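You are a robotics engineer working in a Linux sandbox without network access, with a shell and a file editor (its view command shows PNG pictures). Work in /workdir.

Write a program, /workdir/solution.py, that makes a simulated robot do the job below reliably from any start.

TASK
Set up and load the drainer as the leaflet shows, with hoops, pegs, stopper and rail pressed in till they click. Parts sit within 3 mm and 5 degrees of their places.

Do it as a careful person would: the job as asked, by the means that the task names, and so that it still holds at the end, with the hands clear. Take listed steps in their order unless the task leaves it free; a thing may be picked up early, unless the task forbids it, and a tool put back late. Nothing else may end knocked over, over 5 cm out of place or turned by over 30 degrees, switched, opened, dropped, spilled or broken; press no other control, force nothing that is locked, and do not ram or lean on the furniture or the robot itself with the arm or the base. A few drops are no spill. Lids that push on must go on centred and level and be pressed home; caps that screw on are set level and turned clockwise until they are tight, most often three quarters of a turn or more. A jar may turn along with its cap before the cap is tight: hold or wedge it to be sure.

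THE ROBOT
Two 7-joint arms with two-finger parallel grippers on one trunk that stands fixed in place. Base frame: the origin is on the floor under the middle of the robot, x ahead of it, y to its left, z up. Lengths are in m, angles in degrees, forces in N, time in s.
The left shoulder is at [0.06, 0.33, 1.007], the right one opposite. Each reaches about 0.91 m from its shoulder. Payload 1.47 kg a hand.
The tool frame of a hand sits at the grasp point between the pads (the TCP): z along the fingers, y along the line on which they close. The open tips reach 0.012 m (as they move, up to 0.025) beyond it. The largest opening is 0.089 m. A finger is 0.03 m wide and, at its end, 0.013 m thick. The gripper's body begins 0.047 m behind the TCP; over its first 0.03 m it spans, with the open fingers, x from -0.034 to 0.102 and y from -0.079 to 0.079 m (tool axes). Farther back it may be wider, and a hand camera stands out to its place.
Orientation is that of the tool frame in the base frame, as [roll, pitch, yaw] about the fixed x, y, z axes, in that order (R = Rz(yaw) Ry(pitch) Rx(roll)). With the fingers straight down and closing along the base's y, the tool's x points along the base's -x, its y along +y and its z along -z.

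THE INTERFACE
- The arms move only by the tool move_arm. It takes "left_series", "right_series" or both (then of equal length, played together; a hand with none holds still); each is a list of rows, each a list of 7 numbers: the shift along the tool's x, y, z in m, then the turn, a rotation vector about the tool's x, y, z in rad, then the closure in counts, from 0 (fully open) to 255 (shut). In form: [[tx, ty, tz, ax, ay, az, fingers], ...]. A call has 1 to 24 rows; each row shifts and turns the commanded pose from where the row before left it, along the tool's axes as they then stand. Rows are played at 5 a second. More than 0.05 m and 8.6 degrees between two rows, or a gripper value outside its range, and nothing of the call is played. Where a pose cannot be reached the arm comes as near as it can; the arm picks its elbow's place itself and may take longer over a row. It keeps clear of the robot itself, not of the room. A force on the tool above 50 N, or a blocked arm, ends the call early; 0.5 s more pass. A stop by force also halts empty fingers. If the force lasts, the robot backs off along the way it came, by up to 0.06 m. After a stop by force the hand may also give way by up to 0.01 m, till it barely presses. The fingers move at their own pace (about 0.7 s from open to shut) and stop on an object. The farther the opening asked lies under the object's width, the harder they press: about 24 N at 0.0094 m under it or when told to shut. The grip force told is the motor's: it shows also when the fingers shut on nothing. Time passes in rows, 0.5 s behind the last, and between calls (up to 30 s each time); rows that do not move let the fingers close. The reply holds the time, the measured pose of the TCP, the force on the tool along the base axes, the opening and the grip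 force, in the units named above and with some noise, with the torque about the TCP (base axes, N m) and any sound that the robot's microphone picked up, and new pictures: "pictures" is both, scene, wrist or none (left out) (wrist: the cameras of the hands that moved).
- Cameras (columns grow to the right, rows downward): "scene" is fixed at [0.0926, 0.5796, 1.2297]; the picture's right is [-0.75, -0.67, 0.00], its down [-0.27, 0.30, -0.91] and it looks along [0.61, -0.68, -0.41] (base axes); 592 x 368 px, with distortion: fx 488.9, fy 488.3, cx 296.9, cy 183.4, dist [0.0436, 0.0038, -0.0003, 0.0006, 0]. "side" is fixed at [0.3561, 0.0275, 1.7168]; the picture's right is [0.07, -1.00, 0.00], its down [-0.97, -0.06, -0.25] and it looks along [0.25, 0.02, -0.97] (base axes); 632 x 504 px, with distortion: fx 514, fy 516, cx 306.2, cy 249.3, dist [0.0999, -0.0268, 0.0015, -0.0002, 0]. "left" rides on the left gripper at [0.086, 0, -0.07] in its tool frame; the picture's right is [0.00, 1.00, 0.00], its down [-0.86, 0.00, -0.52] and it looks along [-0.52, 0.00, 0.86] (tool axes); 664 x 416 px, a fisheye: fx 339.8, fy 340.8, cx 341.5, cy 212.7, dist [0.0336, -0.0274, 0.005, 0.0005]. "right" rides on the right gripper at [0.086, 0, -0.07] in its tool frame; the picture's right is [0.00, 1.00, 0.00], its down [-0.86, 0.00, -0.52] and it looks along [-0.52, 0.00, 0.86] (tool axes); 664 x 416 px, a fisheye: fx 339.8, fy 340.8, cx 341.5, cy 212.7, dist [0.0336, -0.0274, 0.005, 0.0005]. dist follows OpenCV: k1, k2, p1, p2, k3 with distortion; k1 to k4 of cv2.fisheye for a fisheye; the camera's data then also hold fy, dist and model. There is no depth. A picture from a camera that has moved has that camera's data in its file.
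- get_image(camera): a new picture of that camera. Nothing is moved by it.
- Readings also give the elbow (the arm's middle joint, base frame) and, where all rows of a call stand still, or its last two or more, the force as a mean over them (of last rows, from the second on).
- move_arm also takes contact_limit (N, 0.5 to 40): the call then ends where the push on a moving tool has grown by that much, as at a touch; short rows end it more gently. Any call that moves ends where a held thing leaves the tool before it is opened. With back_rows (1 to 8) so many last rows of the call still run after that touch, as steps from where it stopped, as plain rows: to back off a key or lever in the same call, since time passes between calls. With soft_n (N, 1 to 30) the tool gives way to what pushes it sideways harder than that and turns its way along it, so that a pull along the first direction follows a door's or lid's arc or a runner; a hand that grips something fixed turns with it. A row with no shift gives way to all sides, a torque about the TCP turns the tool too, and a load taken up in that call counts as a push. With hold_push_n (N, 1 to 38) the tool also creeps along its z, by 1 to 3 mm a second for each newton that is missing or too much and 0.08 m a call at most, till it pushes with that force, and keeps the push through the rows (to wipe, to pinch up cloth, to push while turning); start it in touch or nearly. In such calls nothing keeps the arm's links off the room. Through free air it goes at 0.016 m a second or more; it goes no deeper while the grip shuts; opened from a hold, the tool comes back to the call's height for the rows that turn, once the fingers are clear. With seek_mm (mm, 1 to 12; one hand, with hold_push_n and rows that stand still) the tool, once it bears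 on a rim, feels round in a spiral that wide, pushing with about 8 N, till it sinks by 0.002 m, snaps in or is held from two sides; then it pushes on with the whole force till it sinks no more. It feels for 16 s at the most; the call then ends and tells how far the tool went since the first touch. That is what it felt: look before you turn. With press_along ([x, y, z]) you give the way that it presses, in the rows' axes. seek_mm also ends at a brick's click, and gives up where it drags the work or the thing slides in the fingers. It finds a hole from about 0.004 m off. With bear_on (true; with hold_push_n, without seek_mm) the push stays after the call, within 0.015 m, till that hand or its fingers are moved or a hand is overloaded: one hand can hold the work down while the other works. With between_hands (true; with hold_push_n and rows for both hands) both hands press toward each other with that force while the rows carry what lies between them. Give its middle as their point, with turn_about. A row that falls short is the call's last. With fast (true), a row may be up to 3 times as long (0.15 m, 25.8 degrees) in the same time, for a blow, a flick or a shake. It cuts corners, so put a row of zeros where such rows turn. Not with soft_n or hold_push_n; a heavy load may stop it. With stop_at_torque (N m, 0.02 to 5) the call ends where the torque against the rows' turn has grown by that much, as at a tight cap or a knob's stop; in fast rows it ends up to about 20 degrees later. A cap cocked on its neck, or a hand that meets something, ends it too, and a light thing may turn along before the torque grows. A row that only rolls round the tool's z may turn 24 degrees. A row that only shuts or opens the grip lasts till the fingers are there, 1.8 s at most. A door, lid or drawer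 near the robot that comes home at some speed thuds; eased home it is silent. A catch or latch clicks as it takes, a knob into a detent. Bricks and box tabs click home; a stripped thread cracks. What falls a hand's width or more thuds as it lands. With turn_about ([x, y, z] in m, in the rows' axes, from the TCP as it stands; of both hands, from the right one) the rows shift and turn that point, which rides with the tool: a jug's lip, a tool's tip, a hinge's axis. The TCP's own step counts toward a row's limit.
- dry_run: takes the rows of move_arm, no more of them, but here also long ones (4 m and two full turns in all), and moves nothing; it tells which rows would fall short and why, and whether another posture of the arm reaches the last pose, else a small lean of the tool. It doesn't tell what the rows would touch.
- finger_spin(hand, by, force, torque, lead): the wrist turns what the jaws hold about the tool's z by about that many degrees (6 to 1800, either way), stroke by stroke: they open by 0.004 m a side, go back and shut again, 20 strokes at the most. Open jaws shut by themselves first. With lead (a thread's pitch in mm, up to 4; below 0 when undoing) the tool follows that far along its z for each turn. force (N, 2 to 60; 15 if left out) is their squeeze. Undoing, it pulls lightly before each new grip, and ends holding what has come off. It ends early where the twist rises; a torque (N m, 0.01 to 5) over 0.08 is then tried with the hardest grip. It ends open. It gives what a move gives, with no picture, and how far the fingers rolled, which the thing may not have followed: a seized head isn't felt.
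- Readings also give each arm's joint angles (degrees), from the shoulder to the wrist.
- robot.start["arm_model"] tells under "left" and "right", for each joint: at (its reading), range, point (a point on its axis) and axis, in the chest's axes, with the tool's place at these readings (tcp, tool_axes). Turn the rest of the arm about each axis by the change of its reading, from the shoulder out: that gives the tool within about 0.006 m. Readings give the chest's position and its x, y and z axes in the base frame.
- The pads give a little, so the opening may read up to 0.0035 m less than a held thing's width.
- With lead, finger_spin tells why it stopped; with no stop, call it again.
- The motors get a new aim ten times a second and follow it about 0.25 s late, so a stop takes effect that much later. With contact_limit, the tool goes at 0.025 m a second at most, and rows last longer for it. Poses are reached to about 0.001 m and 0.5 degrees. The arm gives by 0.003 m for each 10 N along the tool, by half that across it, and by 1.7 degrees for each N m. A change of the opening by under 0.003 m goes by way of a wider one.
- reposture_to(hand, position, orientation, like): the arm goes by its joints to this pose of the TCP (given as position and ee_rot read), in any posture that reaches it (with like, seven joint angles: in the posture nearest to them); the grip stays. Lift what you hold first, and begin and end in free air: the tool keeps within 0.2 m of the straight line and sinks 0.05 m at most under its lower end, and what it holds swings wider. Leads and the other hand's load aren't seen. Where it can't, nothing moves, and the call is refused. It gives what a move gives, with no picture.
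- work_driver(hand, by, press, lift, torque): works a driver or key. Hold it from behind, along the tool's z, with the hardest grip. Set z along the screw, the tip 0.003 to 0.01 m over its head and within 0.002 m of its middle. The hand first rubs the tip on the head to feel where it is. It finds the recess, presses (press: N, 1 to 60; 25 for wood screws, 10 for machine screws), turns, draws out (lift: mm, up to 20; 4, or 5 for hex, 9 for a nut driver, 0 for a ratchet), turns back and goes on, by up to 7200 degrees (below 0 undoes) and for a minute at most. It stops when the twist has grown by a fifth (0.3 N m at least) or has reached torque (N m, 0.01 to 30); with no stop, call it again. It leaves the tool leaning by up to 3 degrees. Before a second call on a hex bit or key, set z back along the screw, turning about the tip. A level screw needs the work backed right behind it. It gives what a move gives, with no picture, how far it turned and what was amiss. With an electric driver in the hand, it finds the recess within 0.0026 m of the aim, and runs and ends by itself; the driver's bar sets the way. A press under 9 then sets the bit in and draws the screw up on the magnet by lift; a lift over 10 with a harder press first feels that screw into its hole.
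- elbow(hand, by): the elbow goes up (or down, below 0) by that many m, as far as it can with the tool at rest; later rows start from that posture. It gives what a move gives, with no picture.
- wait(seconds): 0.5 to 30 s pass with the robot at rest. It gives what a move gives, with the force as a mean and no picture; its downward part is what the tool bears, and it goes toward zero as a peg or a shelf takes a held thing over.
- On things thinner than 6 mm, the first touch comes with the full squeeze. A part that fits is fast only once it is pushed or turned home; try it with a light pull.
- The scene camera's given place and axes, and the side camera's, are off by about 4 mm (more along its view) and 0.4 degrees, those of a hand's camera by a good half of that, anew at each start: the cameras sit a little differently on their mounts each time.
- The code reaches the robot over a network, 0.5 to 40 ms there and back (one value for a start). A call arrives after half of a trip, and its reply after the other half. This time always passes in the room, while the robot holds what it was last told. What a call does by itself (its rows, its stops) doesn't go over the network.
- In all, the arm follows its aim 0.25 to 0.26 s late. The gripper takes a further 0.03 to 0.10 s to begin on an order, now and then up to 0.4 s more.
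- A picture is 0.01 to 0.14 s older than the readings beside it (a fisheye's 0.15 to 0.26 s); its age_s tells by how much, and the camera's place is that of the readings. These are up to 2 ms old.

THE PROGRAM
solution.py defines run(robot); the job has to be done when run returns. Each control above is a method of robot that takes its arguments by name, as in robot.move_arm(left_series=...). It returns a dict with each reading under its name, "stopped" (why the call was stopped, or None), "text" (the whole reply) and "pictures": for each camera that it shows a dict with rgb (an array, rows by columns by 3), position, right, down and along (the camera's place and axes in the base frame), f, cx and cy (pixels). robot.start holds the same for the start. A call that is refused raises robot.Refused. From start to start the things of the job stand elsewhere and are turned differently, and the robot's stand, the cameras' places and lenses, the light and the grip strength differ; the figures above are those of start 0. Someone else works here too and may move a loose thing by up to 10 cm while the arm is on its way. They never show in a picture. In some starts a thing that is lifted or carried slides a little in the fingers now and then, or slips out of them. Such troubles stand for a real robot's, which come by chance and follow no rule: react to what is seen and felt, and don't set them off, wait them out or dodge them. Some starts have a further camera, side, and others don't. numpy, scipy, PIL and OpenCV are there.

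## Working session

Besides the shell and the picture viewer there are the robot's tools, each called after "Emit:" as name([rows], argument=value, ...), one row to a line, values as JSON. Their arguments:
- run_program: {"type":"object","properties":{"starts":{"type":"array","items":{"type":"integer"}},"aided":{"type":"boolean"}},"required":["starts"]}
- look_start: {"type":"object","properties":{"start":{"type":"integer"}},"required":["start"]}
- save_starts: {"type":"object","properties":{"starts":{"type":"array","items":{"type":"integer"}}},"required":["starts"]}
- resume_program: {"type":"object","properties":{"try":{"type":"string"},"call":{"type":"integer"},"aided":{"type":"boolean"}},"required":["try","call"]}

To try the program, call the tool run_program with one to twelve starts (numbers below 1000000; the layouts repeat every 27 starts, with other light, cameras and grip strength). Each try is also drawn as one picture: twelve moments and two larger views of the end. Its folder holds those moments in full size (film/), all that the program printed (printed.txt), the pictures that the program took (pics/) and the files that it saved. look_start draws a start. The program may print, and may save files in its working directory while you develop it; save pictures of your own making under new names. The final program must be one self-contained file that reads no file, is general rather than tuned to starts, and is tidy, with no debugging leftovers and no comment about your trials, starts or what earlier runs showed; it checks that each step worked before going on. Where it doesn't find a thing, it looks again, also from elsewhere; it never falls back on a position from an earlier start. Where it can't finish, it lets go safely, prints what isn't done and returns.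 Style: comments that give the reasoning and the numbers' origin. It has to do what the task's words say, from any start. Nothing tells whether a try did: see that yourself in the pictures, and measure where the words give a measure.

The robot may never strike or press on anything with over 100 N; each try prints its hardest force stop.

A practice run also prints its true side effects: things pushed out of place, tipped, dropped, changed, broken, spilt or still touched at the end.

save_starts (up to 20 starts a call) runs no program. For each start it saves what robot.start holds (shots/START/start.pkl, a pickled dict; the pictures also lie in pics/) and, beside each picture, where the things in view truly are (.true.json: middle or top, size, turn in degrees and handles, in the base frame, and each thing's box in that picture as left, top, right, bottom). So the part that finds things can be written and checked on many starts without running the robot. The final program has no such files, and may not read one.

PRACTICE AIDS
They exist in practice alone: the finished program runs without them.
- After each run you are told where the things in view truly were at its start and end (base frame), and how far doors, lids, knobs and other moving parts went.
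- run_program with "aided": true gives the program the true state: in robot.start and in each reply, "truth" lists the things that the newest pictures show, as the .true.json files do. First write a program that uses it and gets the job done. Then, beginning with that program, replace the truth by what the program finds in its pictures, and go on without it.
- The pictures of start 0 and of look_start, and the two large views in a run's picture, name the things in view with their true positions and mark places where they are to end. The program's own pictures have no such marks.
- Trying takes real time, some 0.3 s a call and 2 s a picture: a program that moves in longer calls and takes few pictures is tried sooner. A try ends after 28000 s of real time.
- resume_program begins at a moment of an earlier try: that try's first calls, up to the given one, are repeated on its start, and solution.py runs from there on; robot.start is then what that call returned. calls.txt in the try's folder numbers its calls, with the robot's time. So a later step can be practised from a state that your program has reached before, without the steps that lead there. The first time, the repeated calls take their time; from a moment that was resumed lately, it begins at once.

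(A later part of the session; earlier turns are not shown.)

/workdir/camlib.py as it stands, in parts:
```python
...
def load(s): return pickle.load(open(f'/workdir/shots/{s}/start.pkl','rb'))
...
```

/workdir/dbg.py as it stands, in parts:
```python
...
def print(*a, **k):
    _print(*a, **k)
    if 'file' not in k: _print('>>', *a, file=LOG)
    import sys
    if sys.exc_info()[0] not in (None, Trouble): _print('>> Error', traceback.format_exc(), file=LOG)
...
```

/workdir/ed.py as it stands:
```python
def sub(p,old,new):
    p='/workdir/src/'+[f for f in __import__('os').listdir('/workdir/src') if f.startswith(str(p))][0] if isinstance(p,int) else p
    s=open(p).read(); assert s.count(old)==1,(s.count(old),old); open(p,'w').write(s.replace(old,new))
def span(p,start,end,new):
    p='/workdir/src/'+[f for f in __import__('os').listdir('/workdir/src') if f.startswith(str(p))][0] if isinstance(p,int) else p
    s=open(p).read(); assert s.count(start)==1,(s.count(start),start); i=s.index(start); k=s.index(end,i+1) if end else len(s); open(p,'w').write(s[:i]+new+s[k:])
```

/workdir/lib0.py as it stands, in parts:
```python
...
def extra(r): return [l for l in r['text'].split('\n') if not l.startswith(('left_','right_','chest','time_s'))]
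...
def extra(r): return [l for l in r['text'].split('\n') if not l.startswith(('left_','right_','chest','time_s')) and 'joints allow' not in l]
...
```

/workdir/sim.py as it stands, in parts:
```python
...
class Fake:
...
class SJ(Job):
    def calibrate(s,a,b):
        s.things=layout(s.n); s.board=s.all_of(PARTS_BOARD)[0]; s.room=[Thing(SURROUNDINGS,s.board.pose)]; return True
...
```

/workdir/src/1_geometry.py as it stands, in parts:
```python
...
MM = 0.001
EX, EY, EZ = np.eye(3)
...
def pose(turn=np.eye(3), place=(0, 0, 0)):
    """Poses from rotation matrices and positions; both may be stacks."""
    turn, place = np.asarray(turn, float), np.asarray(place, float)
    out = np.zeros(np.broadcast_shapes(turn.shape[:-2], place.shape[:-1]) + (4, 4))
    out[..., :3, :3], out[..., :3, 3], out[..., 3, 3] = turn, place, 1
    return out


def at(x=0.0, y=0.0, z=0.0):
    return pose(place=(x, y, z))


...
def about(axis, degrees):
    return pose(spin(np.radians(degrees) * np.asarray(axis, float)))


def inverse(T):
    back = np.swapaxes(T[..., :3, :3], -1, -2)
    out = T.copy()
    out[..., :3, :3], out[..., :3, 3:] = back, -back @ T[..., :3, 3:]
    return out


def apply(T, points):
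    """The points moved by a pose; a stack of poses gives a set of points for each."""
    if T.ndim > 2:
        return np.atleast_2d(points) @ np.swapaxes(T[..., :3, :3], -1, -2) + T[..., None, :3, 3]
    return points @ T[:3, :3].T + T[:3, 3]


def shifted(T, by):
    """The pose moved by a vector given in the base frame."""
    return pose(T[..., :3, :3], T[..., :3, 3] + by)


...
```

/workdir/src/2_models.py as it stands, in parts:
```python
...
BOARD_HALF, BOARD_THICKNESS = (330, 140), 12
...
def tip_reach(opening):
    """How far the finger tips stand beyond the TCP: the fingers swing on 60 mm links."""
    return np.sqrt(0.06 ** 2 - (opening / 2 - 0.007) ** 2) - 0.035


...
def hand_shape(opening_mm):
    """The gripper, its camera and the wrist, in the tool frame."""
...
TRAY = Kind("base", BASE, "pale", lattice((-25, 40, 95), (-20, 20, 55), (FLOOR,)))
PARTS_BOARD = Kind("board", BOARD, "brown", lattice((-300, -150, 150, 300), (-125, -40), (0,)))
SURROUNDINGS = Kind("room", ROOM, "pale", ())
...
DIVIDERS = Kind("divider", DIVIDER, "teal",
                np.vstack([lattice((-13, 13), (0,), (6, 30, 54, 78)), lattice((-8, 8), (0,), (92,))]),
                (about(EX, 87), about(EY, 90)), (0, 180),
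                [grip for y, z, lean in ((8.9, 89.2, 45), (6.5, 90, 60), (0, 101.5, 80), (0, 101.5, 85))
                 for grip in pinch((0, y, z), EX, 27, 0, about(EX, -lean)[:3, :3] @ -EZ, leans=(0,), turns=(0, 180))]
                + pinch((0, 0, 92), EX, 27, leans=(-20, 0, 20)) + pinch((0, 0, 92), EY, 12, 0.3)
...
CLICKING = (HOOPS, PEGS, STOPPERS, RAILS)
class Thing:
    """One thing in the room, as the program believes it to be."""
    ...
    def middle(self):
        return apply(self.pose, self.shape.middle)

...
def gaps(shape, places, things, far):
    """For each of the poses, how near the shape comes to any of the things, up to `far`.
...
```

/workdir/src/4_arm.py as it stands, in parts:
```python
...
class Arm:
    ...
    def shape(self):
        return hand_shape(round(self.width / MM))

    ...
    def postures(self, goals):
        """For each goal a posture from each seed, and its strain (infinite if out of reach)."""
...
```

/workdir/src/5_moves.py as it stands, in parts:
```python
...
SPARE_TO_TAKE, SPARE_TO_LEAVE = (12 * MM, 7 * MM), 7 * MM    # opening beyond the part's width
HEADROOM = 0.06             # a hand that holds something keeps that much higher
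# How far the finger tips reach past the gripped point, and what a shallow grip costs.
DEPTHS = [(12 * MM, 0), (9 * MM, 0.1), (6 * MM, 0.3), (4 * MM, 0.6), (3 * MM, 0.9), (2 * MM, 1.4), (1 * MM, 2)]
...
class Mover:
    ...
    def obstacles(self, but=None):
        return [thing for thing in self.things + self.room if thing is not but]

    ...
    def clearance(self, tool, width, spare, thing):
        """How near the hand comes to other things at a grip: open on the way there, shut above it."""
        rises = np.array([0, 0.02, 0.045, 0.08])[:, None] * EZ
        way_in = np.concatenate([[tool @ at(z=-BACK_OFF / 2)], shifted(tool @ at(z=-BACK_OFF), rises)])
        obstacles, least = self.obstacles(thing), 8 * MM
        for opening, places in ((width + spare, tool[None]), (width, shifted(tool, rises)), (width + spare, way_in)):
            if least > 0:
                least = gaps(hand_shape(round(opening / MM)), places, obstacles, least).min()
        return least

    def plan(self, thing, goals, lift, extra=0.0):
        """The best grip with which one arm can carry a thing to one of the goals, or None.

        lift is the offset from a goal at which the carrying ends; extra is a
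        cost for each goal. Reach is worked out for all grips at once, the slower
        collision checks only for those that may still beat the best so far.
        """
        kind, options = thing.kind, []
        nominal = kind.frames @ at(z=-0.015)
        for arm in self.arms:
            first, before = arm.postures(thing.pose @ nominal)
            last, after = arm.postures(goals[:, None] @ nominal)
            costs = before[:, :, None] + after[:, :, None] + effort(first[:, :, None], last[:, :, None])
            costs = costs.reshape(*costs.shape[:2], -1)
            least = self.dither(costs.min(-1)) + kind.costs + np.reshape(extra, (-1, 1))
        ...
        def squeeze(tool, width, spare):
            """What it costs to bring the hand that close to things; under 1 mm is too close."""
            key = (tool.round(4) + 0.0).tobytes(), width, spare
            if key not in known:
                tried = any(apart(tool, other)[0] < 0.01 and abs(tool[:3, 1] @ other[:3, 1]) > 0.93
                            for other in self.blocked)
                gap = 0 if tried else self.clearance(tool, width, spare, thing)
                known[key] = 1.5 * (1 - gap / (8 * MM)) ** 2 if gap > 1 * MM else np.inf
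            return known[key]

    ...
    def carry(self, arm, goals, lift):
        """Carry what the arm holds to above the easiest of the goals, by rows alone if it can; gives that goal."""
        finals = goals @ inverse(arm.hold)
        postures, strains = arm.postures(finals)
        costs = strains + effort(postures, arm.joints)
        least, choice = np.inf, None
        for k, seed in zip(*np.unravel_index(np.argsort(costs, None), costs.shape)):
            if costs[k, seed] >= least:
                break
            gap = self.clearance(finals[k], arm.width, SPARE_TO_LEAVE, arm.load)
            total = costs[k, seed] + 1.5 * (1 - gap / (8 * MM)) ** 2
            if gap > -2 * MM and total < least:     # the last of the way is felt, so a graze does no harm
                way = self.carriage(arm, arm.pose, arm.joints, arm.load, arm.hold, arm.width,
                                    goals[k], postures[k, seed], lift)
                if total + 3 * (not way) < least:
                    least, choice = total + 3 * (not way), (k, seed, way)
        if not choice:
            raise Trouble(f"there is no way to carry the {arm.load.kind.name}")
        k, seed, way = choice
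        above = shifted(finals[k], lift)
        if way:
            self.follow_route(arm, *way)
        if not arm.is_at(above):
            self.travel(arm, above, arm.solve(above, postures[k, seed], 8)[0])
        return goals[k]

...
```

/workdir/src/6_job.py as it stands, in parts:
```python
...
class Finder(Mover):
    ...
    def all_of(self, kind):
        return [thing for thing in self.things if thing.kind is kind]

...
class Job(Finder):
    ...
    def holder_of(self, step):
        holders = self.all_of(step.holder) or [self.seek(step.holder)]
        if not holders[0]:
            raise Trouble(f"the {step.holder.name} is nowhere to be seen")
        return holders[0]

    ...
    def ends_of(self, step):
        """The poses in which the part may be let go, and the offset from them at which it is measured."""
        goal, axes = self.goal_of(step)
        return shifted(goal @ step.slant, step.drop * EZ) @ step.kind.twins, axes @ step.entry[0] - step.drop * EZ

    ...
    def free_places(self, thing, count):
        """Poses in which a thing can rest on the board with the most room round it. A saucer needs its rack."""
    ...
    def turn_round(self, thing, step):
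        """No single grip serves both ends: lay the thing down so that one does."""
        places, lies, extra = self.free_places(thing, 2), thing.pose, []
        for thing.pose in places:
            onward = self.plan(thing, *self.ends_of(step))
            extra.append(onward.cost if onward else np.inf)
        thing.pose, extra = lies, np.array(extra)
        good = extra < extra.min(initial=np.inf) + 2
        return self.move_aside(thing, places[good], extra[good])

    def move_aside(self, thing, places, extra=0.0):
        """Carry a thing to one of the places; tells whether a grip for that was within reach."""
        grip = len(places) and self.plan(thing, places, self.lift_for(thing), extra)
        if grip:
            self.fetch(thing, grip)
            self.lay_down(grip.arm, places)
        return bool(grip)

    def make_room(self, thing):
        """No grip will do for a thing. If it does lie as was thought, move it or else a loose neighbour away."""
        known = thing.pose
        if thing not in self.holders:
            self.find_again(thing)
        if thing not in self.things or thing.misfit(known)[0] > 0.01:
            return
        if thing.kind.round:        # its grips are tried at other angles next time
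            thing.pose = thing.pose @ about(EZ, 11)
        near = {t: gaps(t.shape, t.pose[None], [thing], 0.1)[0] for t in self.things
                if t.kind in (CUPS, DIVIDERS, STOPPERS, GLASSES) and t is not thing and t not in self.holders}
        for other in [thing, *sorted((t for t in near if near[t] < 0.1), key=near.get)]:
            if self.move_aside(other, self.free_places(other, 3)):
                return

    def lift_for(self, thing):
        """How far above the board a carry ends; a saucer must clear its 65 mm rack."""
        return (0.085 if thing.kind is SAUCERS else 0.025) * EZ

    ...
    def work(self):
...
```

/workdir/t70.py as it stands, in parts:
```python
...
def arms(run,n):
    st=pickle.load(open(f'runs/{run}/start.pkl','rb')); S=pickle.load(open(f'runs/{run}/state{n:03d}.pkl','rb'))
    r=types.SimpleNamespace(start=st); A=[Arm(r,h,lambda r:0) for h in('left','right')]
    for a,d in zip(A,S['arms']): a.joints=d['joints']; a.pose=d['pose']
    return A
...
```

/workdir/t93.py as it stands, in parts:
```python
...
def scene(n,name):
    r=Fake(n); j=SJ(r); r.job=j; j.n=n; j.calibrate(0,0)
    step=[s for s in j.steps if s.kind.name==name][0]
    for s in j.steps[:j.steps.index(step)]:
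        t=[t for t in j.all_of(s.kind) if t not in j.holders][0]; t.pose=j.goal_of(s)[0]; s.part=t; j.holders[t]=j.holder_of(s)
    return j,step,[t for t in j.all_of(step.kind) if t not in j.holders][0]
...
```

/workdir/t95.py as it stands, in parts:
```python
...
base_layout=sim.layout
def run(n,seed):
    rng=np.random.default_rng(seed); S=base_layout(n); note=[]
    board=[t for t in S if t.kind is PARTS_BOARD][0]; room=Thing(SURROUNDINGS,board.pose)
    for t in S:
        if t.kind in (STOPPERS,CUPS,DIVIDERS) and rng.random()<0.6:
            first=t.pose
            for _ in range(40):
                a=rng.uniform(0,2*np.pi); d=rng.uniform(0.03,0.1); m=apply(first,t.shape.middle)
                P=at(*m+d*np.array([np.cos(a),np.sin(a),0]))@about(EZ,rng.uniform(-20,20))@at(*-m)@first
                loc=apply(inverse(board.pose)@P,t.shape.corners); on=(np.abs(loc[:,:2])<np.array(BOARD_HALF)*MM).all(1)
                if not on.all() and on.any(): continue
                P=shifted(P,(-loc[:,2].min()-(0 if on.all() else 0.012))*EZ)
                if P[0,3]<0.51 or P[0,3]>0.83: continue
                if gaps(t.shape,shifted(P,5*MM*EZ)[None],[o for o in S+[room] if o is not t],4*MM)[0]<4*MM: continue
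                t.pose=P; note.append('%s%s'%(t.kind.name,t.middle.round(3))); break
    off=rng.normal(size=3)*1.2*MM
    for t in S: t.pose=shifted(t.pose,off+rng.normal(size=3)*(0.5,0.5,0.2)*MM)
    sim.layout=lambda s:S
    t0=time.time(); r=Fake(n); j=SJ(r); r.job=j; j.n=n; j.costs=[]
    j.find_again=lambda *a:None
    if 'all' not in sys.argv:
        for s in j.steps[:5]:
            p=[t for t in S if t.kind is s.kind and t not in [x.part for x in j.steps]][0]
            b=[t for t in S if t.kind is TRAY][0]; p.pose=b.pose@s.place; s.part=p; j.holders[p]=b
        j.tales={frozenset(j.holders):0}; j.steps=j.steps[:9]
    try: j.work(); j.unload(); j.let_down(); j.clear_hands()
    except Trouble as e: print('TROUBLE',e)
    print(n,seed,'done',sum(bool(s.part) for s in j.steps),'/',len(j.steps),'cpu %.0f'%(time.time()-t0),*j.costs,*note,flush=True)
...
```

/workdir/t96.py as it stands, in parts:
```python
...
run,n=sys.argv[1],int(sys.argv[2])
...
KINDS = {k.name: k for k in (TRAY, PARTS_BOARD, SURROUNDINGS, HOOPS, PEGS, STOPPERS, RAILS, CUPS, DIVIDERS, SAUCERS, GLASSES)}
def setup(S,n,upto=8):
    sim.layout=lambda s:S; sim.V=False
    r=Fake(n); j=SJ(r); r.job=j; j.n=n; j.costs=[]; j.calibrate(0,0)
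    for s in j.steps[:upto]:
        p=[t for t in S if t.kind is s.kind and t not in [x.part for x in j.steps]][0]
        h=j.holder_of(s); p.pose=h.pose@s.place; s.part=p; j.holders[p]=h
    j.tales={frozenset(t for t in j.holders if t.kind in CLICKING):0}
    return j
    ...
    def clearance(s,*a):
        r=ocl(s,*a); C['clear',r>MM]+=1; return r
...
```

```bash
cd /workdir; export OMP_NUM_THREADS=1 OPENBLAS_NUM_THREADS=1; cat > t97.py <<'E'
from t96 import *
j=setup([Thing(KINDS[k],p) for k,p in pickle.load(open(f,'rb'))],n)
d=j.all_of(DIVIDERS)[0]; k=d.kind; arm=j.arms[1]
print('board',j.board.pose[:3,3],'divider corners z',(apply(d.pose,d.shape.corners)[:,2]*1e3).round(1), apply(inverse(j.board.pose)@d.pose,d.shape.corners)[:8].round(3))
P,S=arm.postures(d.pose@k.frames@at(z=-0.015))
for g in np.flatnonzero(np.isfinite(S.min(1))):
    out=[]
    for depth,_ in DEPTHS:
        hold=at(z=tip_reach(k.widths[g])-depth)@inverse(k.frames[g]); tool=d.pose@inverse(hold)
        G={t.kind.name:gaps(hand_shape(round((k.widths[g]+7*MM)/MM)),tool[None],[t],0.008)[0] for t in j.obstacles(d)}
        w=min(G,key=G.get); out.append('%s%.1f'%(w[0],G[w]*1e3))
    print(g,(k.frames[g][:3,3]*1e3).round(1),round(k.widths[g]*1e3),tool[:3,2],'strain %.1f'%S[g].min(),out)
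E
timeout 280 python3 t97.py 064 220 2>&1 | cut -c1-260 | tail -44
```

```text
114 [ 8.  0. 62.] 3 [ 0.81  0.58 -0.06] strain 0.6 ['r-25.7', 'r-25.5', 'r-25.6', 'r-25.4', 'r-25.4', 'r-25.3', 'r-25.3']
115 [ 8.  0. 62.] 3 [ 0.7   0.72 -0.06] strain 0.5 ['r-25.8', 'r-26.0', 'r-25.8', 'r-25.7', 'r-25.6', 'r-25.6', 'r-25.5']
116 [ 8.  0. 62.] 3 [ 0.56  0.83 -0.06] strain 0.5 ['r-26.0', 'r-25.8', 'r-25.7', 'r-25.5', 'r-25.6', 'r-25.6', 'r-25.7']
141 [ 8.  0. 62.] 3 [ 0.56  0.83 -0.06] strain 0.5 ['r-26.0', 'r-25.8', 'r-25.7', 'r-25.5', 'r-25.6', 'r-25.6', 'r-25.7']
142 [ 8.  0. 62.] 3 [ 0.7   0.72 -0.06] strain 0.5 ['r-25.8', 'r-26.0', 'r-25.8', 'r-25.7', 'r-25.6', 'r-25.6', 'r-25.5']
143 [ 8.  0. 62.] 3 [ 0.81  0.58 -0.06] strain 0.6 ['r-25.7', 'r-25.5', 'r-25.6', 'r-25.4', 'r-25.4', 'r-25.3', 'r-25.3']
144 [ 8.  0. 62.] 3 [ 0.9   0.43 -0.06] strain 0.8 ['r-25.5', 'r-25.3', 'r-25.1', 'r-25.0', 'r-25.0', 'r-24.9', 'r-24.8']
145 [ 8.  0. 62.] 3 [ 0.98  0.19 -0.05] strain 0.5 ['b-33.7', 'b-33.7', 'b-33.7', 'b-33.7', 'b-33.7', 'b-33.7', 'b-33.7']
146 [ 8.  0. 62.] 3 [ 1.   -0.07 -0.04] strain 0.5 ['r-23.5', 'r-23.6', 'r-23.7', 'r-23.8', 'r-23.9', 'r-23.9', 'r-23.9']
147 [ 8.  0. 62.] 3 [ 0.97 -0.25 -0.04] strain 0.5 ['b-26.2', 'b-26.2', 'b-26.2', 'b-26.2', 'b-26.2', 'b-26.2', 'b-26.2']
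148 [ 8.  0. 62.] 3 [ 0.91 -0.41 -0.03] strain 0.7 ['b-27.2', 'b-27.2', 'b-27.2', 'b-27.2', 'b-27.2', 'b-27.2', 'b-27.2']
149 [ 8.  0. 62.] 3 [ 0.83 -0.56 -0.02] strain 0.7 ['r-23.1', 'r-23.2', 'r-23.2', 'r-23.2', 'r-23.3', 'r-23.3', 'r-23.3']
150 [ 8.  0. 62.] 3 [ 0.65 -0.76 -0.  ] strain 0.5 ['b-33.2', 'b-33.2', 'b-33.2', 'b-33.2', 'b-33.2', 'b-33.2', 'b-33.2']
151 [ 8.  0. 62.] 3 [ 0.44 -0.9   0.01] strain 1.2 ['b-32.7', 'b-32.7', 'b-32.7', 'b-32.7', 'b-32.7', 'b-32.7', 'b-32.7']
156 [-8.  0. 62.] 3 [ 0.44 -0.9   0.01] strain 0.8 ['b-33.7', 'b-33.7', 'b-33.7', 'b-33.7', 'b-33.7', 'b-33.7', 'b-33.7']
157 [-8.  0. 62.] 3 [ 0.65 -0.76 -0.  ] strain 0.5 ['b-33.0', 'b-33.2', 'b-33.2', 'b-33.2', 'b-33.2', 'b-33.2', 'b-33.2']
158 [-8.  0. 62.] 3 [ 0.83 -0.56 -0.02] strain 0.7 ['r-23.4', 'r-23.4', 'r-23.5', 'r-23.5', 'r-23.6', 'r-23.6', 'r-23.6']
159 [-8.  0. 62.] 3 [ 0.91 -0.41 -0.03] strain 0.7 ['b-24.7', 'b-24.7', 'b-24.7', 'b-24.7', 'b-24.7', 'b-24.7', 'b-24.7']
160 [-8.  0. 62.] 3 [ 0.97 -0.25 -0.04] strain 0.6 ['b-24.9', 'b-24.9', 'b-24.9', 'b-24.9', 'b-24.9', 'b-24.9', 'b-24.9']
161 [-8.  0. 62.] 3 [ 1.   -0.07 -0.04] strain 0.6 ['r-23.7', 'r-23.9', 'r-24.0', 'r-23.9', 'r-23.9', 'r-23.9', 'r-23.9']
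162 [-8.  0. 62.] 3 [ 0.98  0.19 -0.05] strain 0.6 ['r-28.0', 'r-28.0', 'r-28.0', 'r-28.0', 'r-28.0', 'r-28.0', 'b-28.2']
163 [-8.  0. 62.] 3 [ 0.9   0.43 -0.06] strain 0.7 ['b-28.6', 'b-26.7', 'b-26.4', 'b-26.2', 'b-25.2', 'r-24.6', 'r-24.6']
164 [-8.  0. 62.] 3 [ 0.81  0.58 -0.06] strain 0.6 ['r-25.4', 'r-25.2', 'r-25.0', 'r-24.9', 'r-24.8', 'r-24.8', 'r-24.7']
165 [-8.  0. 62.] 3 [ 0.7   0.72 -0.06] strain 0.5 ['r-25.9', 'r-25.7', 'r-25.5', 'r-25.4', 'r-25.3', 'r-25.3', 'r-25.2']
166 [-8.  0. 62.] 3 [ 0.56  0.83 -0.06] strain 0.4 ['r-25.3', 'r-25.5', 'r-25.7', 'r-25.8', 'r-25.9', 'r-25.9', 'r-26.0']
167 [-8.  0. 62.] 3 [ 0.41  0.91 -0.05] strain 1.5 ['r-25.9', 'r-25.9', 'r-25.8', 'r-25.7', 'r-25.6', 'r-25.6', 'r-25.5']
190 [-8.  0. 62.] 3 [ 0.41  0.91 -0.05] strain 1.4 ['r-25.9', 'r-25.9', 'r-25.8', 'r-25.7', 'r-25.6', 'r-25.6', 'r-25.5']
191 [-8.  0. 62.] 3 [ 0.56  0.83 -0.06] strain 0.4 ['r-25.3', 'r-25.5', 'r-25.7', 'r-25.8', 'r-25.9', 'r-25.9', 'r-26.0']
192 [-8.  0. 62.] 3 [ 0.7   0.72 -0.06] strain 0.5 ['r-25.9', 'r-25.7', 'r-25.5', 'r-25.4', 'r-25.3', 'r-25.3', 'r-25.2']
193 [-8.  0. 62.] 3 [ 0.81  0.58 -0.06] strain 0.6 ['r-25.4', 'r-25.2', 'r-25.0', 'r-24.9', 'r-24.8', 'r-24.8', 'r-24.7']
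194 [-8.  0. 62.] 3 [ 0.9   0.43 -0.06] strain 0.7 ['b-28.6', 'b-26.7', 'b-26.4', 'b-26.2', 'b-25.2', 'r-24.6', 'r-24.6']
195 [-8.  0. 62.] 3 [ 0.98  0.19 -0.05] strain 0.5 ['r-28.0', 'r-28.0', 'r-28.0', 'r-28.0', 'r-28.0', 'r-28.0', 'b-28.2']
196 [-8.  0. 62.] 3 [ 1.   -0.07 -0.04] strain 0.6 ['r-23.7', 'r-23.9', 'r-24.0', 'r-23.9', 'r-23.9', 'r-23.9', 'r-23.9']
197 [-8.  0. 62.] 3 [ 0.97 -0.25 -0.04] strain 0.6 ['b-24.9', 'b-24.9', 'b-24.9', 'b-24.9', 'b-24.9', 'b-24.9', 'b-24.9']
198 [-8.  0. 62.] 3 [ 0.91 -0.41 -0.03] strain 0.7 ['b-24.7', 'b-24.7', 'b-24.7', 'b-24.7', 'b-24.7', 'b-24.7', 'b-24.7']
199 [-8.  0. 62.] 3 [ 0.83 -0.56 -0.02] strain 0.7 ['r-23.4', 'r-23.4', 'r-23.5', 'r-23.5', 'r-23.6', 'r-23.6', 'r-23.6']
200 [-8.  0. 62.] 3 [ 0.65 -0.76 -0.  ] strain 0.5 ['b-33.0', 'b-33.2', 'b-33.2', 'b-33.2', 'b-33.2', 'b-33.2', 'b-33.2']
201 [-8.  0. 62.] 3 [ 0.44 -0.9   0.01] strain 0.8 ['b-33.7', 'b-33.7', 'b-33.7', 'b-33.7', 'b-33.7', 'b-33.7', 'b-33.7']
210 [-18.5   0.   42. ] 84 [ 0.83 -0.56 -0.02] strain 1.5 ['b-30.8', 'b-31.0', 'b-31.0', 'b-31.3', 'b-31.3', 'b-31.3', 'b-31.3']
211 [-18.5   0.   42. ] 84 [ 0.83 -0.56 -0.02] strain 0.7 ['b-30.8', 'b-31.0', 'b-31.0', 'b-31.3', 'b-31.3', 'b-31.3', 'b-31.3']
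212 [-18.5   9.   42. ] 84 [ 0.83 -0.56 -0.02] strain 1.5 ['b-29.2', 'b-29.2', 'b-29.2', 'b-29.2', 'b-29.2', 'b-29.2', 'b-29.2']
213 [-18.5   9.   42. ] 84 [ 0.83 -0.56 -0.02] strain 0.7 ['b-29.2', 'b-29.2', 'b-29.2', 'b-29.2', 'b-29.2', 'b-29.2', 'b-29.2']
214 [-18.5  -9.   42. ] 84 [ 0.83 -0.56 -0.02] strain 1.5 ['r-23.8', 'r-23.9', 'r-23.9', 'r-24.0', 'r-24.0', 'r-24.0', 'r-24.0']
215 [-18.5  -9.   42. ] 84 [ 0.83 -0.56 -0.02] strain 0.7 ['r-23.8', 'r-23.7', 'r-23.7', 'r-23.6', 'r-23.6', 'r-23.6', 'r-23.6']
```

```bash
cd /workdir; export OMP_NUM_THREADS=1 OPENBLAS_NUM_THREADS=1; sed -i 's/^    print(g,/    if max(float(o[1:]) for o in out)>-8: print(g,/' t97.py; timeout 280 python3 t97.py 064 220 2>&1 | cut -c1-200 | tail -44
```

```text
board [ 0.66 -0.05  0.75] divider corners z [752.9 753.5 750.5 749.9 757.8 758.4 755.4 754.8 762.4 762.8 750.9 750.4 763.2 763.7 751.7 751.3] [[ 0.26  0.18  0.  ]
 [ 0.24  0.15  0.  ]
 [ 0.24  0.15 -0.  ]
 [ 0.26  0.18 -0.  ]
 [ 0.33  0.13  0.01]
 [ 0.31  0.1   0.01]
 [ 0.31  0.1   0.  ]
 [ 0.33  0.13  0.  ]]
73 [ 0.  0. 45.] 37 [ 0.15  0.25 -0.96] strain 0.5 ['b-3.0', 'b-3.5', 'b-5.8', 'b-3.9', 'b-2.9', 'b-2.0', 'b-1.0']
80 [ 0.  0. 45.] 37 [ 0.15  0.25 -0.96] strain 0.5 ['b-3.0', 'b-3.5', 'b-5.8', 'b-3.9', 'b-2.9', 'b-2.0', 'b-1.0']
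89 [ 0.  0. 62.] 37 [ 0.15  0.25 -0.96] strain 0.3 ['b-2.0', 'b-4.5', 'b-4.8', 'b-2.9', 'b-1.9', 'b-1.0', 'b-0.0']
91 [ 0.  0. 62.] 37 [ 0.07  0.13 -0.99] strain 0.9 ['b-4.3', 'b-5.9', 'b-2.9', 'b-0.9', 'b0.0', 'b1.0', 'b1.2']
96 [ 0.  0. 62.] 37 [ 0.15  0.25 -0.96] strain 0.3 ['b-2.0', 'b-4.5', 'b-4.8', 'b-2.9', 'b-1.9', 'b-1.0', 'b-0.0']
98 [ 0.  0. 62.] 37 [ 0.07  0.13 -0.99] strain 0.9 ['b-4.3', 'b-5.9', 'b-2.9', 'b-0.9', 'b0.0', 'b1.0', 'b1.2']
```

```bash
cd /workdir; export OMP_NUM_THREADS=1 OPENBLAS_NUM_THREADS=1; python3 - <<'E'
from ed import *
sub('/workdir/t95.py',"def run(n,seed):\n","def scene(n,seed):\n")
sub('/workdir/t95.py',"    sim.layout=lambda s:S\n","    return S,note\ndef run(n,seed):\n    S,note=scene(n,seed); sim.layout=lambda s:S\n")
E
cat > t98.py <<'E'
import sys; seed=int(sys.argv[1]); sys.argv=['','064','220']
import t95
from t96 import *
S,note=t95.scene(seed%27,seed); j=setup(S,seed%27)
d=j.all_of(DIVIDERS)[0]; k=d.kind
print(note,'axis',d.pose[:3,2],'base',j.all_of(TRAY)[0].middle, (apply(d.pose,d.shape.corners)[:8]).round(3))
for arm in j.arms:
  P,S=arm.postures(d.pose@k.frames@at(z=-0.015))
  for g in np.flatnonzero(np.isfinite(S.min(1))):
    out=[]
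    for depth,_ in DEPTHS:
        hold=at(z=tip_reach(k.widths[g])-depth)@inverse(k.frames[g]); tool=d.pose@inverse(hold)
        G={t.kind.name:gaps(hand_shape(round((k.widths[g]+7*MM)/MM)),tool[None],[t],0.008)[0] for t in j.obstacles(d)}
        w=min(G,key=G.get); out.append('%s%.1f'%(w[:2],G[w]*1e3))
    if max(float(o[2:]) for o in out)>-4: print(arm.side,g,(k.frames[g][:3,3]*1e3).round(1),round(k.widths[g]*1e3),tool[:3,2],'strain %.1f'%S[g].min(),out)
E
timeout 280 python3 t98.py 3 2>&1 | cut -c1-200 | tail -44; cat /tmp/mc1.txt | grep done | cut -c1-150
```

```text
['cup[ 0.74 -0.2   0.8 ]', 'divider[ 0.61 -0.11  0.76]', 'stopper[ 0.61 -0.23  0.76]'] axis [ 0.41 -0.91  0.05] base [0.7  0.04 0.77] [[ 0.6  -0.05  0.76]
 [ 0.57 -0.07  0.76]
 [ 0.57 -0.07  0.75]
 [ 0.6  -0.05  0.75]
 [ 0.64 -0.13  0.76]
 [ 0.6  -0.14  0.76]
 [ 0.6  -0.14  0.76]
 [ 0.64 -0.13  0.76]]
left 93 [ 0.  0. 62.] 37 [-0. -0. -1.] strain 0.9 ['bo-5.8', 'bo-3.2', 'cu-3.2', 'cu-3.2', 'cu-3.2', 'cu-3.2', 'cu-3.2']
left 100 [ 0.  0. 62.] 37 [ 0. -0. -1.] strain 0.9 ['bo-5.8', 'bo-3.2', 'cu-3.2', 'cu-3.2', 'cu-3.2', 'cu-3.2', 'cu-3.2']
right 0 [ 0.   8.9 89.2] 27 [-0.28  0.61 -0.74] strain 0.1 ['bo-3.3', 'bo-1.1', 'bo0.9', 'bo0.9', 'bo0.9', 'bo0.9', 'bo0.9']
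right 2 [ 0.   8.9 89.2] 27 [-0.28  0.61 -0.74] strain 0.1 ['bo-3.3', 'bo-1.1', 'bo0.9', 'bo0.9', 'bo0.9', 'bo0.9', 'ro0.3']
right 4 [ 0.   6.5 90. ] 27 [-0.19  0.41 -0.89] strain 0.0 ['bo-4.1', 'bo-1.5', 'bo-0.4', 'bo-0.4', 'bo-0.4', 'bo-0.3', 'bo-0.2']
right 6 [ 0.   6.5 90. ] 27 [-0.19  0.41 -0.89] strain 0.0 ['bo-4.1', 'bo-1.5', 'bo-0.4', 'bo-0.4', 'bo-0.4', 'bo-0.3', 'bo-0.2']
right 8 [  0.    0.  101.5] 27 [-0.05  0.11 -0.99] strain 0.0 ['bo-5.8', 'bo-3.5', 'bo-3.0', 'bo-2.7', 'bo-2.5', 'bo-2.4', 'bo-2.2']
right 10 [  0.    0.  101.5] 27 [-0.05  0.11 -0.99] strain 0.0 ['bo-5.8', 'bo-3.5', 'bo-3.0', 'bo-2.7', 'bo-2.5', 'bo-2.4', 'bo-2.2']
right 12 [  0.    0.  101.5] 27 [-0.01  0.03 -1.  ] strain 0.0 ['bo-5.0', 'bo-3.4', 'bo-2.9', 'bo-2.6', 'bo-2.4', 'bo-2.3', 'bo-1.7']
right 14 [  0.    0.  101.5] 27 [-0.01  0.03 -1.  ] strain 0.0 ['bo-5.0', 'bo-3.4', 'bo-2.9', 'bo-2.6', 'bo-2.4', 'bo-2.3', 'bo-1.7']
right 89 [ 0.  0. 62.] 37 [-0.12  0.27 -0.96] strain 0.0 ['bo-1.9', 'bo-4.8', 'bo-4.4', 'bo-2.5', 'bo-1.5', 'bo-0.6', 'bo0.4']
right 91 [ 0.  0. 62.] 37 [-0.06  0.14 -0.99] strain 0.0 ['bo-3.7', 'bo-5.5', 'bo-2.5', 'bo-0.5', 'ba-0.1', 'ba-0.0', 'ba0.1']
right 93 [ 0.  0. 62.] 37 [-0. -0. -1.] strain 0.0 ['bo-5.8', 'bo-3.2', 'cu-3.2', 'cu-3.2', 'cu-3.2', 'cu-3.2', 'cu-3.2']
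right 96 [ 0.  0. 62.] 37 [-0.12  0.27 -0.96] strain 0.0 ['bo-1.9', 'bo-4.8', 'bo-4.4', 'bo-2.5', 'bo-1.5', 'bo-0.6', 'bo0.4']
right 98 [ 0.  0. 62.] 37 [-0.06  0.14 -0.99] strain 0.0 ['bo-3.7', 'bo-5.5', 'bo-2.5', 'bo-0.5', 'ba-0.1', 'ba-0.0', 'ba0.1']
right 100 [ 0.  0. 62.] 37 [ 0. -0. -1.] strain 0.0 ['bo-5.8', 'bo-3.2', 'cu-3.2', 'cu-3.2', 'cu-3.2', 'cu-3.2', 'cu-3.2']
3 3 done 8 / 9 cpu 673 stoR0.6 raiR0.0 cupR2.1 cup[ 0.74 -0.2   0.8 ] divider[ 0.61 -0.11  0.76] stopper[ 0.61 -0.23  0.76]
4 4 done 9 / 9 cpu 19 stoR0.6 raiR0.0 cupR1.8 divR2.0 divider[ 0.76 -0.31  0.76] stopper[ 0.55 -0.37  0.76]
5 5 done 9 / 9 cpu 20 stoR2.6 raiR0.0 cupR0.7 divR4.3 stopper[ 0.77 -0.26  0.76]
6 6 done 9 / 9 cpu 18 stoR0.5 raiR0.0 cupR0.4 divR7.1 cup[ 0.74 -0.26  0.8 ] divider[ 0.64 -0.26  0.76] stopper[ 0.67 -0.32  0.76]
7 7 done 9 / 9 cpu 27 stoR2.1 raiR0.0 cupR0.4 divR2.9
8 8 done 9 / 9 cpu 102 stoR0.6 raiR0.0 cupR2.3 divR2.8 cup[ 0.66 -0.33  0.8 ] stopper[ 0.54 -0.33  0.76]
9 9 done 9 / 9 cpu 34 stoR0.6 raiR0.0 cupR2.4 divL2.1 divider[ 0.61 -0.16  0.76]
10 10 done 9 / 9 cpu 46 stoR1.4 raiR0.1 cupR2.0 divL2.7 divider[ 0.61 -0.04  0.76] stopper[ 0.52 -0.26  0.75]
11 11 done 9 / 9 cpu 48 stoR3.9 raiR0.3 cupR0.8 divR3.5 cup[ 0.62 -0.29  0.8 ] divider[ 0.71 -0.28  0.77] stopper[ 0.77 -0.21  0.76]
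12 12 done 9 / 9 cpu 41 stoR1.2 raiR0.0 cupR2.2 divL2.7 cup[ 0.68 -0.28  0.8 ] divider[ 0.59 -0.17  0.76] stopper[ 0.61 -0.02  0.76]
13 13 done 9 / 9 cpu 100 stoR1.1 raiR0.0 cupR2.0 divR2.9
14 14 done 9 / 9 cpu 63 stoR1.0 raiR0.1 cupR1.9 divR2.1 divider[ 0.57 -0.06  0.76]
15 15 done 9 / 9 cpu 117 stoR0.6 raiR0.0 cupR1.4 divR4.0 stopper[ 0.62 -0.2   0.76]
16 16 done 9 / 9 cpu 18 stoR0.6 raiR0.0 cupR0.4 divR2.6 cup[ 0.66 -0.29  0.8 ] stopper[ 0.55 -0.11  0.76]
17 17 done 9 / 9 cpu 20 stoR0.7 raiR0.0 cupR2.0 divR3.7 divider[ 0.59 -0.14  0.76] stopper[0.53 0.04 0.76]
18 18 done 9 / 9 cpu 16 stoR1.1 raiR0.0 cupR0.9 divL3.7 cup[ 0.74 -0.21  0.8 ] divider[ 0.57 -0.14  0.76]
19 19 done 9 / 9 cpu 23 stoR0.7 raiR0.0 cupR2.3 divR2.7 cup[ 0.74 -0.3   0.8 ]
20 20 done 9 / 9 cpu 14 stoR0.6 raiR0.0 cupR0.3 divR4.6 cup[ 0.74 -0.28  0.8 ] divider[ 0.58 -0.15  0.76] stopper[ 0.6  -0.28  0.76]
21 21 done 9 / 9 cpu 14 stoR0.6 raiR0.0 cupR0.6 divR4.7
22 22 done 9 / 9 cpu 14 stoR0.7 raiR0.1 cupR0.7 divL2.2 cup[ 0.7  -0.25  0.8 ] divider[ 0.61 -0.16  0.76] stopper[ 0.64 -0.31  0.76]
```

```bash
cd /workdir; export OMP_NUM_THREADS=1 OPENBLAS_NUM_THREADS=1; python3 - <<'E'
from ed import *
sub(5, """    def plan(self, thing, goals, lift, extra=0.0):
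        \"\"\"The best grip with which one arm can carry a thing to one of the goals, or None.

        lift is the offset from a goal at which the carrying ends; extra is a
        cost for each goal. Reach is worked out for all grips at once, the slower
        collision checks only for those that may still beat the best so far.
""", """    def plan(self, thing, goals, lift, extra=0.0, room=1 * MM):
        \"\"\"The best grip with which one arm can carry a thing to one of the goals, or None.

        lift is the offset from a goal at which the carrying ends; extra is a cost for each goal;
        room is the least gap between the hand and other things. Reach is worked out for all grips
        at once, the slower collision checks only for those that may still beat the best so far.
""")
sub(5, '''"""What it costs to bring the hand that close to things; under 1 mm is too close."""''', '''"""What it costs to bring the hand that close to things."""''')
sub(5, """                gap = 0 if tried else self.clearance(tool, width, spare, thing)
                known[key] = 1.5 * (1 - gap / (8 * MM)) ** 2 if gap > 1 * MM else np.inf
""", """                gap = -np.inf if tried else self.clearance(tool, width, spare, thing)
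                known[key] = 1.5 * (1 - gap / (8 * MM)) ** 2 if gap > room else np.inf
""")
sub(5, """            if least > 0:
                least = gaps(hand_shape(round(opening / MM)), places, obstacles, least).min()
""", """            if least > GRAZE:
                least = min(least, gaps(hand_shape(round(opening / MM)), places, obstacles, max(least, MM)).min())
""")
sub(5, """HEADROOM = 0.06 """, """GRAZE = -2 * MM             # the last of a way is felt, so an overlap that small does no harm
HEADROOM = 0.06 """)
sub(5, """            if gap > -2 * MM and total < least:     # the last of the way is felt, so a graze does no harm
""", """            if gap > GRAZE and total < least:
""")
sub(6, """    def move_aside(self, thing, places, extra=0.0):
""", """    def move_aside(self, thing, places, **options):
""")
sub(6, "self.plan(thing, places, self.lift_for(thing), extra)", "self.plan(thing, places, self.lift_for(thing), **options)")
sub(6, "return self.move_aside(thing, places[good], extra[good])", "return self.move_aside(thing, places[good], extra=extra[good])")
sub(6, """        for other in [thing, *sorted((t for t in near if near[t] < 0.1), key=near.get)]:
            if self.move_aside(other, self.free_places(other, 3)):
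                return
""", """        movable = [thing, *sorted((t for t in near if near[t] < 0.1), key=near.get)]
        for room, other in itertools.product((1 * MM, GRAZE), movable):
            if self.move_aside(other, self.free_places(other, 3), room=room):
                return
""")
E
awk 'length>120 {print FILENAME": "FNR}' src/*.py
cat > t99.py <<'E'
"""Kinematic Monte Carlo of one step: its part shoved by up to 10 cm, or toppled."""
import sim, sys
from sim import *
sim.V=False
base_layout=sim.layout
STEP={'stopper':5,'cup':7,'divider':8,'glass':11}
def scene(n,seed,name,topple):
    rng=np.random.default_rng(seed); S=base_layout(n)
    board=[t for t in S if t.kind is PARTS_BOARD][0]; room=Thing(SURROUNDINGS,board.pose)
    r=Fake(n); j=SJ(r); r.job=j; j.n=n; j.costs=[]; sim.layout=lambda s:S; j.calibrate(0,0); j.survey=lambda:None
    k=STEP[name]+(rng.integers(2) if name=='glass' else 0)
    for s in j.steps[:k]:
        p=[t for t in S if t.kind is s.kind and t not in [x.part for x in j.steps]][0]
        h=j.holder_of(s); p.pose=h.pose@s.place; s.part=p; j.holders[p]=h
    j.tales={frozenset(t for t in j.holders if t.kind in CLICKING):0}; j.steps=j.steps[:k+1]
    t=[t for t in S if t.kind.name==name and t not in j.holders][0]; first=t.pose
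    for _ in range(200):
        a=rng.uniform(0,2*np.pi); d=rng.uniform(0.03,0.1); m=apply(first,t.shape.middle)
        P=at(*m+d*np.array([np.cos(a),np.sin(a),0]))@about(EZ,rng.uniform(-20,20))@at(*-m)@first
        if topple: P=at(*m+d*np.array([np.cos(a),np.sin(a),0]))@about(EZ,rng.uniform(0,360))@t.kind.stances[rng.integers(1,len(t.kind.stances)) if name!='divider' else 0]
        loc=apply(inverse(board.pose)@P,t.shape.corners); on=(np.abs(apply(inverse(board.pose)@P,t.shape.middle)[:2])<np.array(BOARD_HALF)*MM).all()
        P=shifted(P,(-loc[:,2].min()-(0 if on else 0.012))*EZ); c=apply(P,t.shape.middle)
        if c[0]<0.51 or c[0]>0.83: continue
        if gaps(t.shape,shifted(P,3*MM*EZ)[None],[o for o in S+[room] if o is not t],2*MM)[0]<2*MM: continue
        t.pose=P; break
    t.pose=shifted(t.pose,rng.normal(size=3)*(0.5,0.5,0.4)*MM)
    j.find_again=lambda *a:None
    return j,t
def run(n,seed,name,topple):
    j,t=scene(n,seed,name,topple); note='%s %s axis %s'%(name,t.middle.round(3),t.pose[:3,2].round(1)); t0=time.time()
    old=j.next_step
    def nxt():
        s=old()
        if s and s.failures>2: s.failures=10
        return s
    j.next_step=nxt
    try: j.work()
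    except Trouble as e: print('TROUBLE',e)
    print(n,seed,'OK  ' if j.steps[-1].part else 'FAIL','f%d d%d'%(j.steps[-1].failures,j.steps[-1].detours),'cpu %.0f'%(time.time()-t0),*j.costs,note,flush=True)
if __name__=='__main__':
    a,b=int(sys.argv[1]),int(sys.argv[2]); names=sys.argv[3].split(',')
    for seed in range(a,b): run(seed%27,seed,names[seed%len(names)],'t' in sys.argv)
E
(timeout 420 python3 t99.py 0 400 stopper,cup,glass,stopper > /tmp/mc2.txt 2>&1 &) ; timeout 100 python3 t95.py 3 4 2>&1 | cut -c1-200; timeout 320 python3 t99.py 0 400 divider > /tmp/mc3.txt 2>&1; grep -c OK /tmp/mc2.txt /tmp/mc3.txt; grep -v "OK   f0" /tmp/mc2.txt /tmp/mc3.txt | cut -c1-200 | uniq -c
```

```text
divider: no grip on the divider was within reach
3 3 done 9 / 9 cpu 62 stoR0.6 raiR0.0 cupR2.1 divR2.8 cup[ 0.74 -0.2   0.8 ] divider[ 0.61 -0.11  0.76] stopper[ 0.61 -0.23  0.76]
/tmp/mc2.txt:34
/tmp/mc3.txt:26
```

```bash
cd /workdir; export OMP_NUM_THREADS=1 OPENBLAS_NUM_THREADS=1; (timeout 330 python3 t99.py 0 400 stopper,cup t > /tmp/mc4.txt 2>&1 &) ; timeout 330 python3 t99.py 0 400 glass t > /tmp/mc5.txt 2>&1; cat /tmp/mc4.txt /tmp/mc5.txt | cut -c1-170 | uniq -c
```

```text
      3 glass: no grip on the glass was within reach
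      1 0 0 FAIL f10 d0 cpu 20 glass [0.57 0.31 0.79] axis [-0. -0. -1.]
      1 1 1 OK   f0 d0 cpu 11 glaR0.3 glass [0.61 0.07 0.79] axis [ 0.  0. -1.]
      1 2 2 OK   f0 d0 cpu 13 glaL2.0 glass [0.57 0.28 0.78] axis [-0.2  1.   0.1]
      3 glass: no grip on the glass was within reach
      1 3 3 FAIL f10 d0 cpu 15 glass [0.56 0.23 0.79] axis [-0.  0. -1.]
      3 glass: no grip on the glass was within reach
      1 4 4 FAIL f10 d0 cpu 14 glass [0.62 0.19 0.79] axis [-0. -0. -1.]
      3 glass: no grip on the glass was within reach
      1 5 5 FAIL f10 d0 cpu 14 glass [0.59 0.16 0.79] axis [ 0. -0. -1.]
      1 6 6 OK   f0 d0 cpu 16 glaL1.9 glass [0.52 0.13 0.78] axis [-0.4 -0.9  0.1]
      1 7 7 OK   f0 d0 cpu 14 glaR2.7 glass [0.59 0.25 0.78] axis [ 0.3 -1.   0.1]
      1 8 8 OK   f0 d0 cpu 13 glaR1.4 glass [0.59 0.17 0.78] axis [-0.8 -0.5  0.1]
      1 9 9 OK   f0 d0 cpu 17 glaL1.9 glass [0.54 0.19 0.78] axis [ 0.5 -0.9  0.1]
      3 glass: no grip on the glass was within reach
      1 10 10 FAIL f10 d0 cpu 14 glass [0.59 0.33 0.79] axis [-0. -0. -1.]
      1 11 11 OK   f0 d0 cpu 10 glaL0.3 glass [0.6  0.17 0.79] axis [-0. -0. -1.]
      1 12 12 OK   f0 d0 cpu 12 glaL2.3 glass [0.61 0.26 0.78] axis [-0.6  0.8  0.1]
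      3 glass: no grip on the glass was within reach
      1 13 13 FAIL f10 d0 cpu 13 glass [0.62 0.11 0.79] axis [ 0. -0. -1.]
      1 14 14 OK   f0 d0 cpu 10 glaL0.9 glass [0.52 0.35 0.79] axis [-0.  0. -1.]
      3 glass: no grip on the glass was within reach
      1 15 15 FAIL f10 d0 cpu 15 glass [0.59 0.28 0.79] axis [-0.  0. -1.]
      3 glass: no grip on the glass was within reach
      1 16 16 FAIL f10 d0 cpu 13 glass [0.54 0.29 0.79] axis [-0.  0. -1.]
      1 17 17 OK   f0 d0 cpu 12 glaR1.5 glass [0.59 0.3  0.78] axis [-0.8 -0.6  0.1]
      1 glass: no grip on the glass was within reach
      1 18 18 OK   f1 d0 cpu 17 glaL0.3 glass [0.56 0.28 0.78] axis [ 1.  -0.2  0.1]
      1 19 19 OK   f0 d0 cpu 10 glaL2.1 glass [0.61 0.25 0.78] axis [-0.4  0.9  0.1]
      1    !! near right -0.023 [0.5  0.3  0.97] [0.42 0.42 1.05] ['do', 'carry', 'follow_route', 'move', 'play'] glass
      1    !! near right -0.026 [0.5  0.3  0.99] [0.42 0.42 1.05] ['do', 'carry', 'follow_route', 'move', 'play'] glass
      2    !! near right -0.04 [0.5  0.3  1.02] [0.42 0.42 1.05] ['do', 'carry', 'follow_route', 'move', 'play'] glass
      1 20 20 OK   f0 d0 cpu 9 glaR2.1 glass [0.53 0.28 0.78] axis [-0.8  0.5  0.1]
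      1 21 21 OK   f0 d0 cpu 12 glaL1.9 glass [0.62 0.18 0.79] axis [-0. -0. -1.]
      3 glass: no grip on the glass was within reach
      1 22 22 FAIL f10 d0 cpu 13 glass [0.55 0.25 0.79] axis [ 0.  0. -1.]
      1 23 23 OK   f0 d0 cpu 8 glaR0.3 glass [0.55 0.06 0.79] axis [-0.  0. -1.]
      1 24 24 OK   f0 d0 cpu 12 glaL1.9 glass [0.55 0.21 0.79] axis [-0.  0. -1.]
```

```bash
cd /workdir; python3 - <<'E'
from PIL import Image
import glob
for run in ('062_start218','064_start281'):
    print(sorted(glob.glob('/workdir/runs/%s/film/*'%run))[:20])
E
```

```text
['/workdir/runs/062_start218/film/00_0s.png', '/workdir/runs/062_start218/film/01_39s.png', '/workdir/runs/062_start218/film/02_93s.png', '/workdir/runs/062_start218/film/03_142s.png', '/workdir/runs/062_start218/film/04_203s.png', '/workdir/runs/062_start218/film/05_261s.png', '/workdir/runs/062_start218/film/06_375s.png', '/workdir/runs/062_start218/film/07_465s.png', '/workdir/runs/062_start218/film/08_651s.png', '/workdir/runs/062_start218/film/09_906s.png', '/workdir/runs/062_start218/film/10_1004s.png', '/workdir/runs/062_start218/film/11_1169s.png']
['/workdir/runs/064_start281/film/00_0s.png', '/workdir/runs/064_start281/film/01_37s.png', '/workdir/runs/064_start281/film/02_89s.png', '/workdir/runs/064_start281/film/03_152s.png', '/workdir/runs/064_start281/film/04_197s.png', '/workdir/runs/064_start281/film/05_291s.png', '/workdir/runs/064_start281/film/06_364s.png', '/workdir/runs/064_start281/film/07_507s.png', '/workdir/runs/064_start281/film/08_651s.png', '/workdir/runs/064_start281/film/09_920s.png', '/workdir/runs/064_start281/film/10_1078s.png', '/workdir/runs/064_start281/film/11_1244s.png']
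```

```bash
cd /workdir; export OMP_NUM_THREADS=1 OPENBLAS_NUM_THREADS=1; cat /tmp/mc4.txt; (timeout 150 python3 -u t99.py 0 400 cup t > /tmp/mc6.txt 2>&1 &) ; timeout -s INT 100 python3 -u t99.py 0 400 stopper t 2>&1 | cut -c1-200 | tail -40; cat /tmp/mc6.txt | cut -c1-200
```

```text
Traceback (most recent call last):
  File "/workdir/t99.py", line 42, in <module>
    for seed in range(a,b): run(seed%27,seed,names[seed%len(names)],'t' in sys.argv)
                            ~~~^^^^^^^^^^^^^^^^^^^^^^^^^^^^^^^^^^^^^^^^^^^^^^^^^^^^^
  File "/workdir/t99.py", line 37, in run
    try: j.work()
         ~~~~~~^^
  File "sol", line 2226, in work
  File "sol", line 2132, in do
  File "sol", line 2095, in pick_up
  File "sol", line 2140, in turn_round
  File "sol", line 1332, in plan
  File "sol", line 1318, in squeeze
  File "sol", line 1289, in clearance
  File "sol", line 499, in gaps
KeyboardInterrupt
0 0 OK   f0 d1 cpu 12 cupR1.0 cup [ 0.79 -0.29  0.78] axis [-0.4 -0.9  0.2]
cup: no grip on the cup was within reach
1 1 OK   f1 d0 cpu 21 cupR2.0 cup [ 0.65 -0.4   0.79] axis [-0.3 -0.9  0. ]
2 2 OK   f0 d1 cpu 12 cupR1.8 cup [ 0.71 -0.2   0.79] axis [ 0.6 -0.8  0. ]
3 3 OK   f0 d1 cpu 13 cupR0.6 cup [ 0.76 -0.19  0.78] axis [ 0.  -1.   0.2]
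4 4 OK   f0 d1 cpu 15 cupR0.4 cup [ 0.62 -0.26  0.78] axis [ 0.7 -0.7  0.2]
cup: no grip on the cup was within reach
```

```bash
cd /workdir; export OMP_NUM_THREADS=1 OPENBLAS_NUM_THREADS=1; cat /tmp/mc6.txt | cut -c1-200; cat > t100.py <<'E'
from t99 import *
import cProfile,pstats
j,t=scene(0,0,'stopper',True); st=j.steps[-1]; print(t.middle,t.pose[:3,2])
t0=time.time(); g=j.plan(t,*j.ends_of(st)); print(g and g.cost,time.time()-t0)
P=j.free_places(t,2); print(len(P)); lies=t.pose
for p in P[[0,1,4]]:
    t.pose=p; pr=cProfile.Profile(); pr.enable(); t0=time.time(); g=j.plan(t,*j.ends_of(st)); pr.disable(); print(p[:3,2],g and g.cost,time.time()-t0,flush=True)
pstats.Stats(pr).sort_stats('cumtime').print_stats(12)
E
timeout 200 python3 t100.py 2>&1 | cut -c1-150
```

```text
0 0 OK   f0 d1 cpu 12 cupR1.0 cup [ 0.79 -0.29  0.78] axis [-0.4 -0.9  0.2]
cup: no grip on the cup was within reach
1 1 OK   f1 d0 cpu 21 cupR2.0 cup [ 0.65 -0.4   0.79] axis [-0.3 -0.9  0. ]
2 2 OK   f0 d1 cpu 12 cupR1.8 cup [ 0.71 -0.2   0.79] axis [ 0.6 -0.8  0. ]
3 3 OK   f0 d1 cpu 13 cupR0.6 cup [ 0.76 -0.19  0.78] axis [ 0.  -1.   0.2]
4 4 OK   f0 d1 cpu 15 cupR0.4 cup [ 0.62 -0.26  0.78] axis [ 0.7 -0.7  0.2]
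cup: no grip on the cup was within reach
cup: no grip on the cup was within reach
cup: no grip on the cup was within reach
5 5 FAIL f10 d0 cpu 37 cup [ 0.69 -0.36  0.8 ] axis [ 0.  0. -1.]
cup: no grip on the cup was within reach
[ 0.68 -0.33  0.76] [-0.  0. -1.]
None 1.1494297981262207
26
[0. 0. 1.] 0.5707433553060561 1.5127182006835938
[ 0. -1.  0.] None 7.2132134437561035
[1. 0. 0.] None 4.51032829284668
         2610089 function calls in 4.510 seconds

   Ordered by: cumulative time
   List reduced from 177 to 12 due to restriction <12>

   ncalls  tottime  percall  cumtime  percall filename:lineno(function)
        1    0.103    0.103    4.510    4.510 sol:1292(plan)
    14250    0.053    0.000    3.724    0.000 sol:1312(squeeze)
     2148    0.085    0.000    3.612    0.002 sol:1282(clearance)
     2292    0.317    0.000    3.379    0.001 sol:489(gaps)
    13408    0.196    0.000    2.158    0.000 sol:212(nearest)
    10788    0.586    0.000    1.678    0.000 sol:207(distance)
    10788    0.130    0.000    0.592    0.000 {built-in method _functools.reduce}
   130076    0.056    0.000    0.462    0.000 sol:210(<genexpr>)
   187824    0.460    0.000    0.460    0.000 {method 'reduce' of 'numpy.ufunc' objects}
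   121668    0.060    0.000    0.425    0.000 {method 'max' of 'numpy.ndarray' objects}
```

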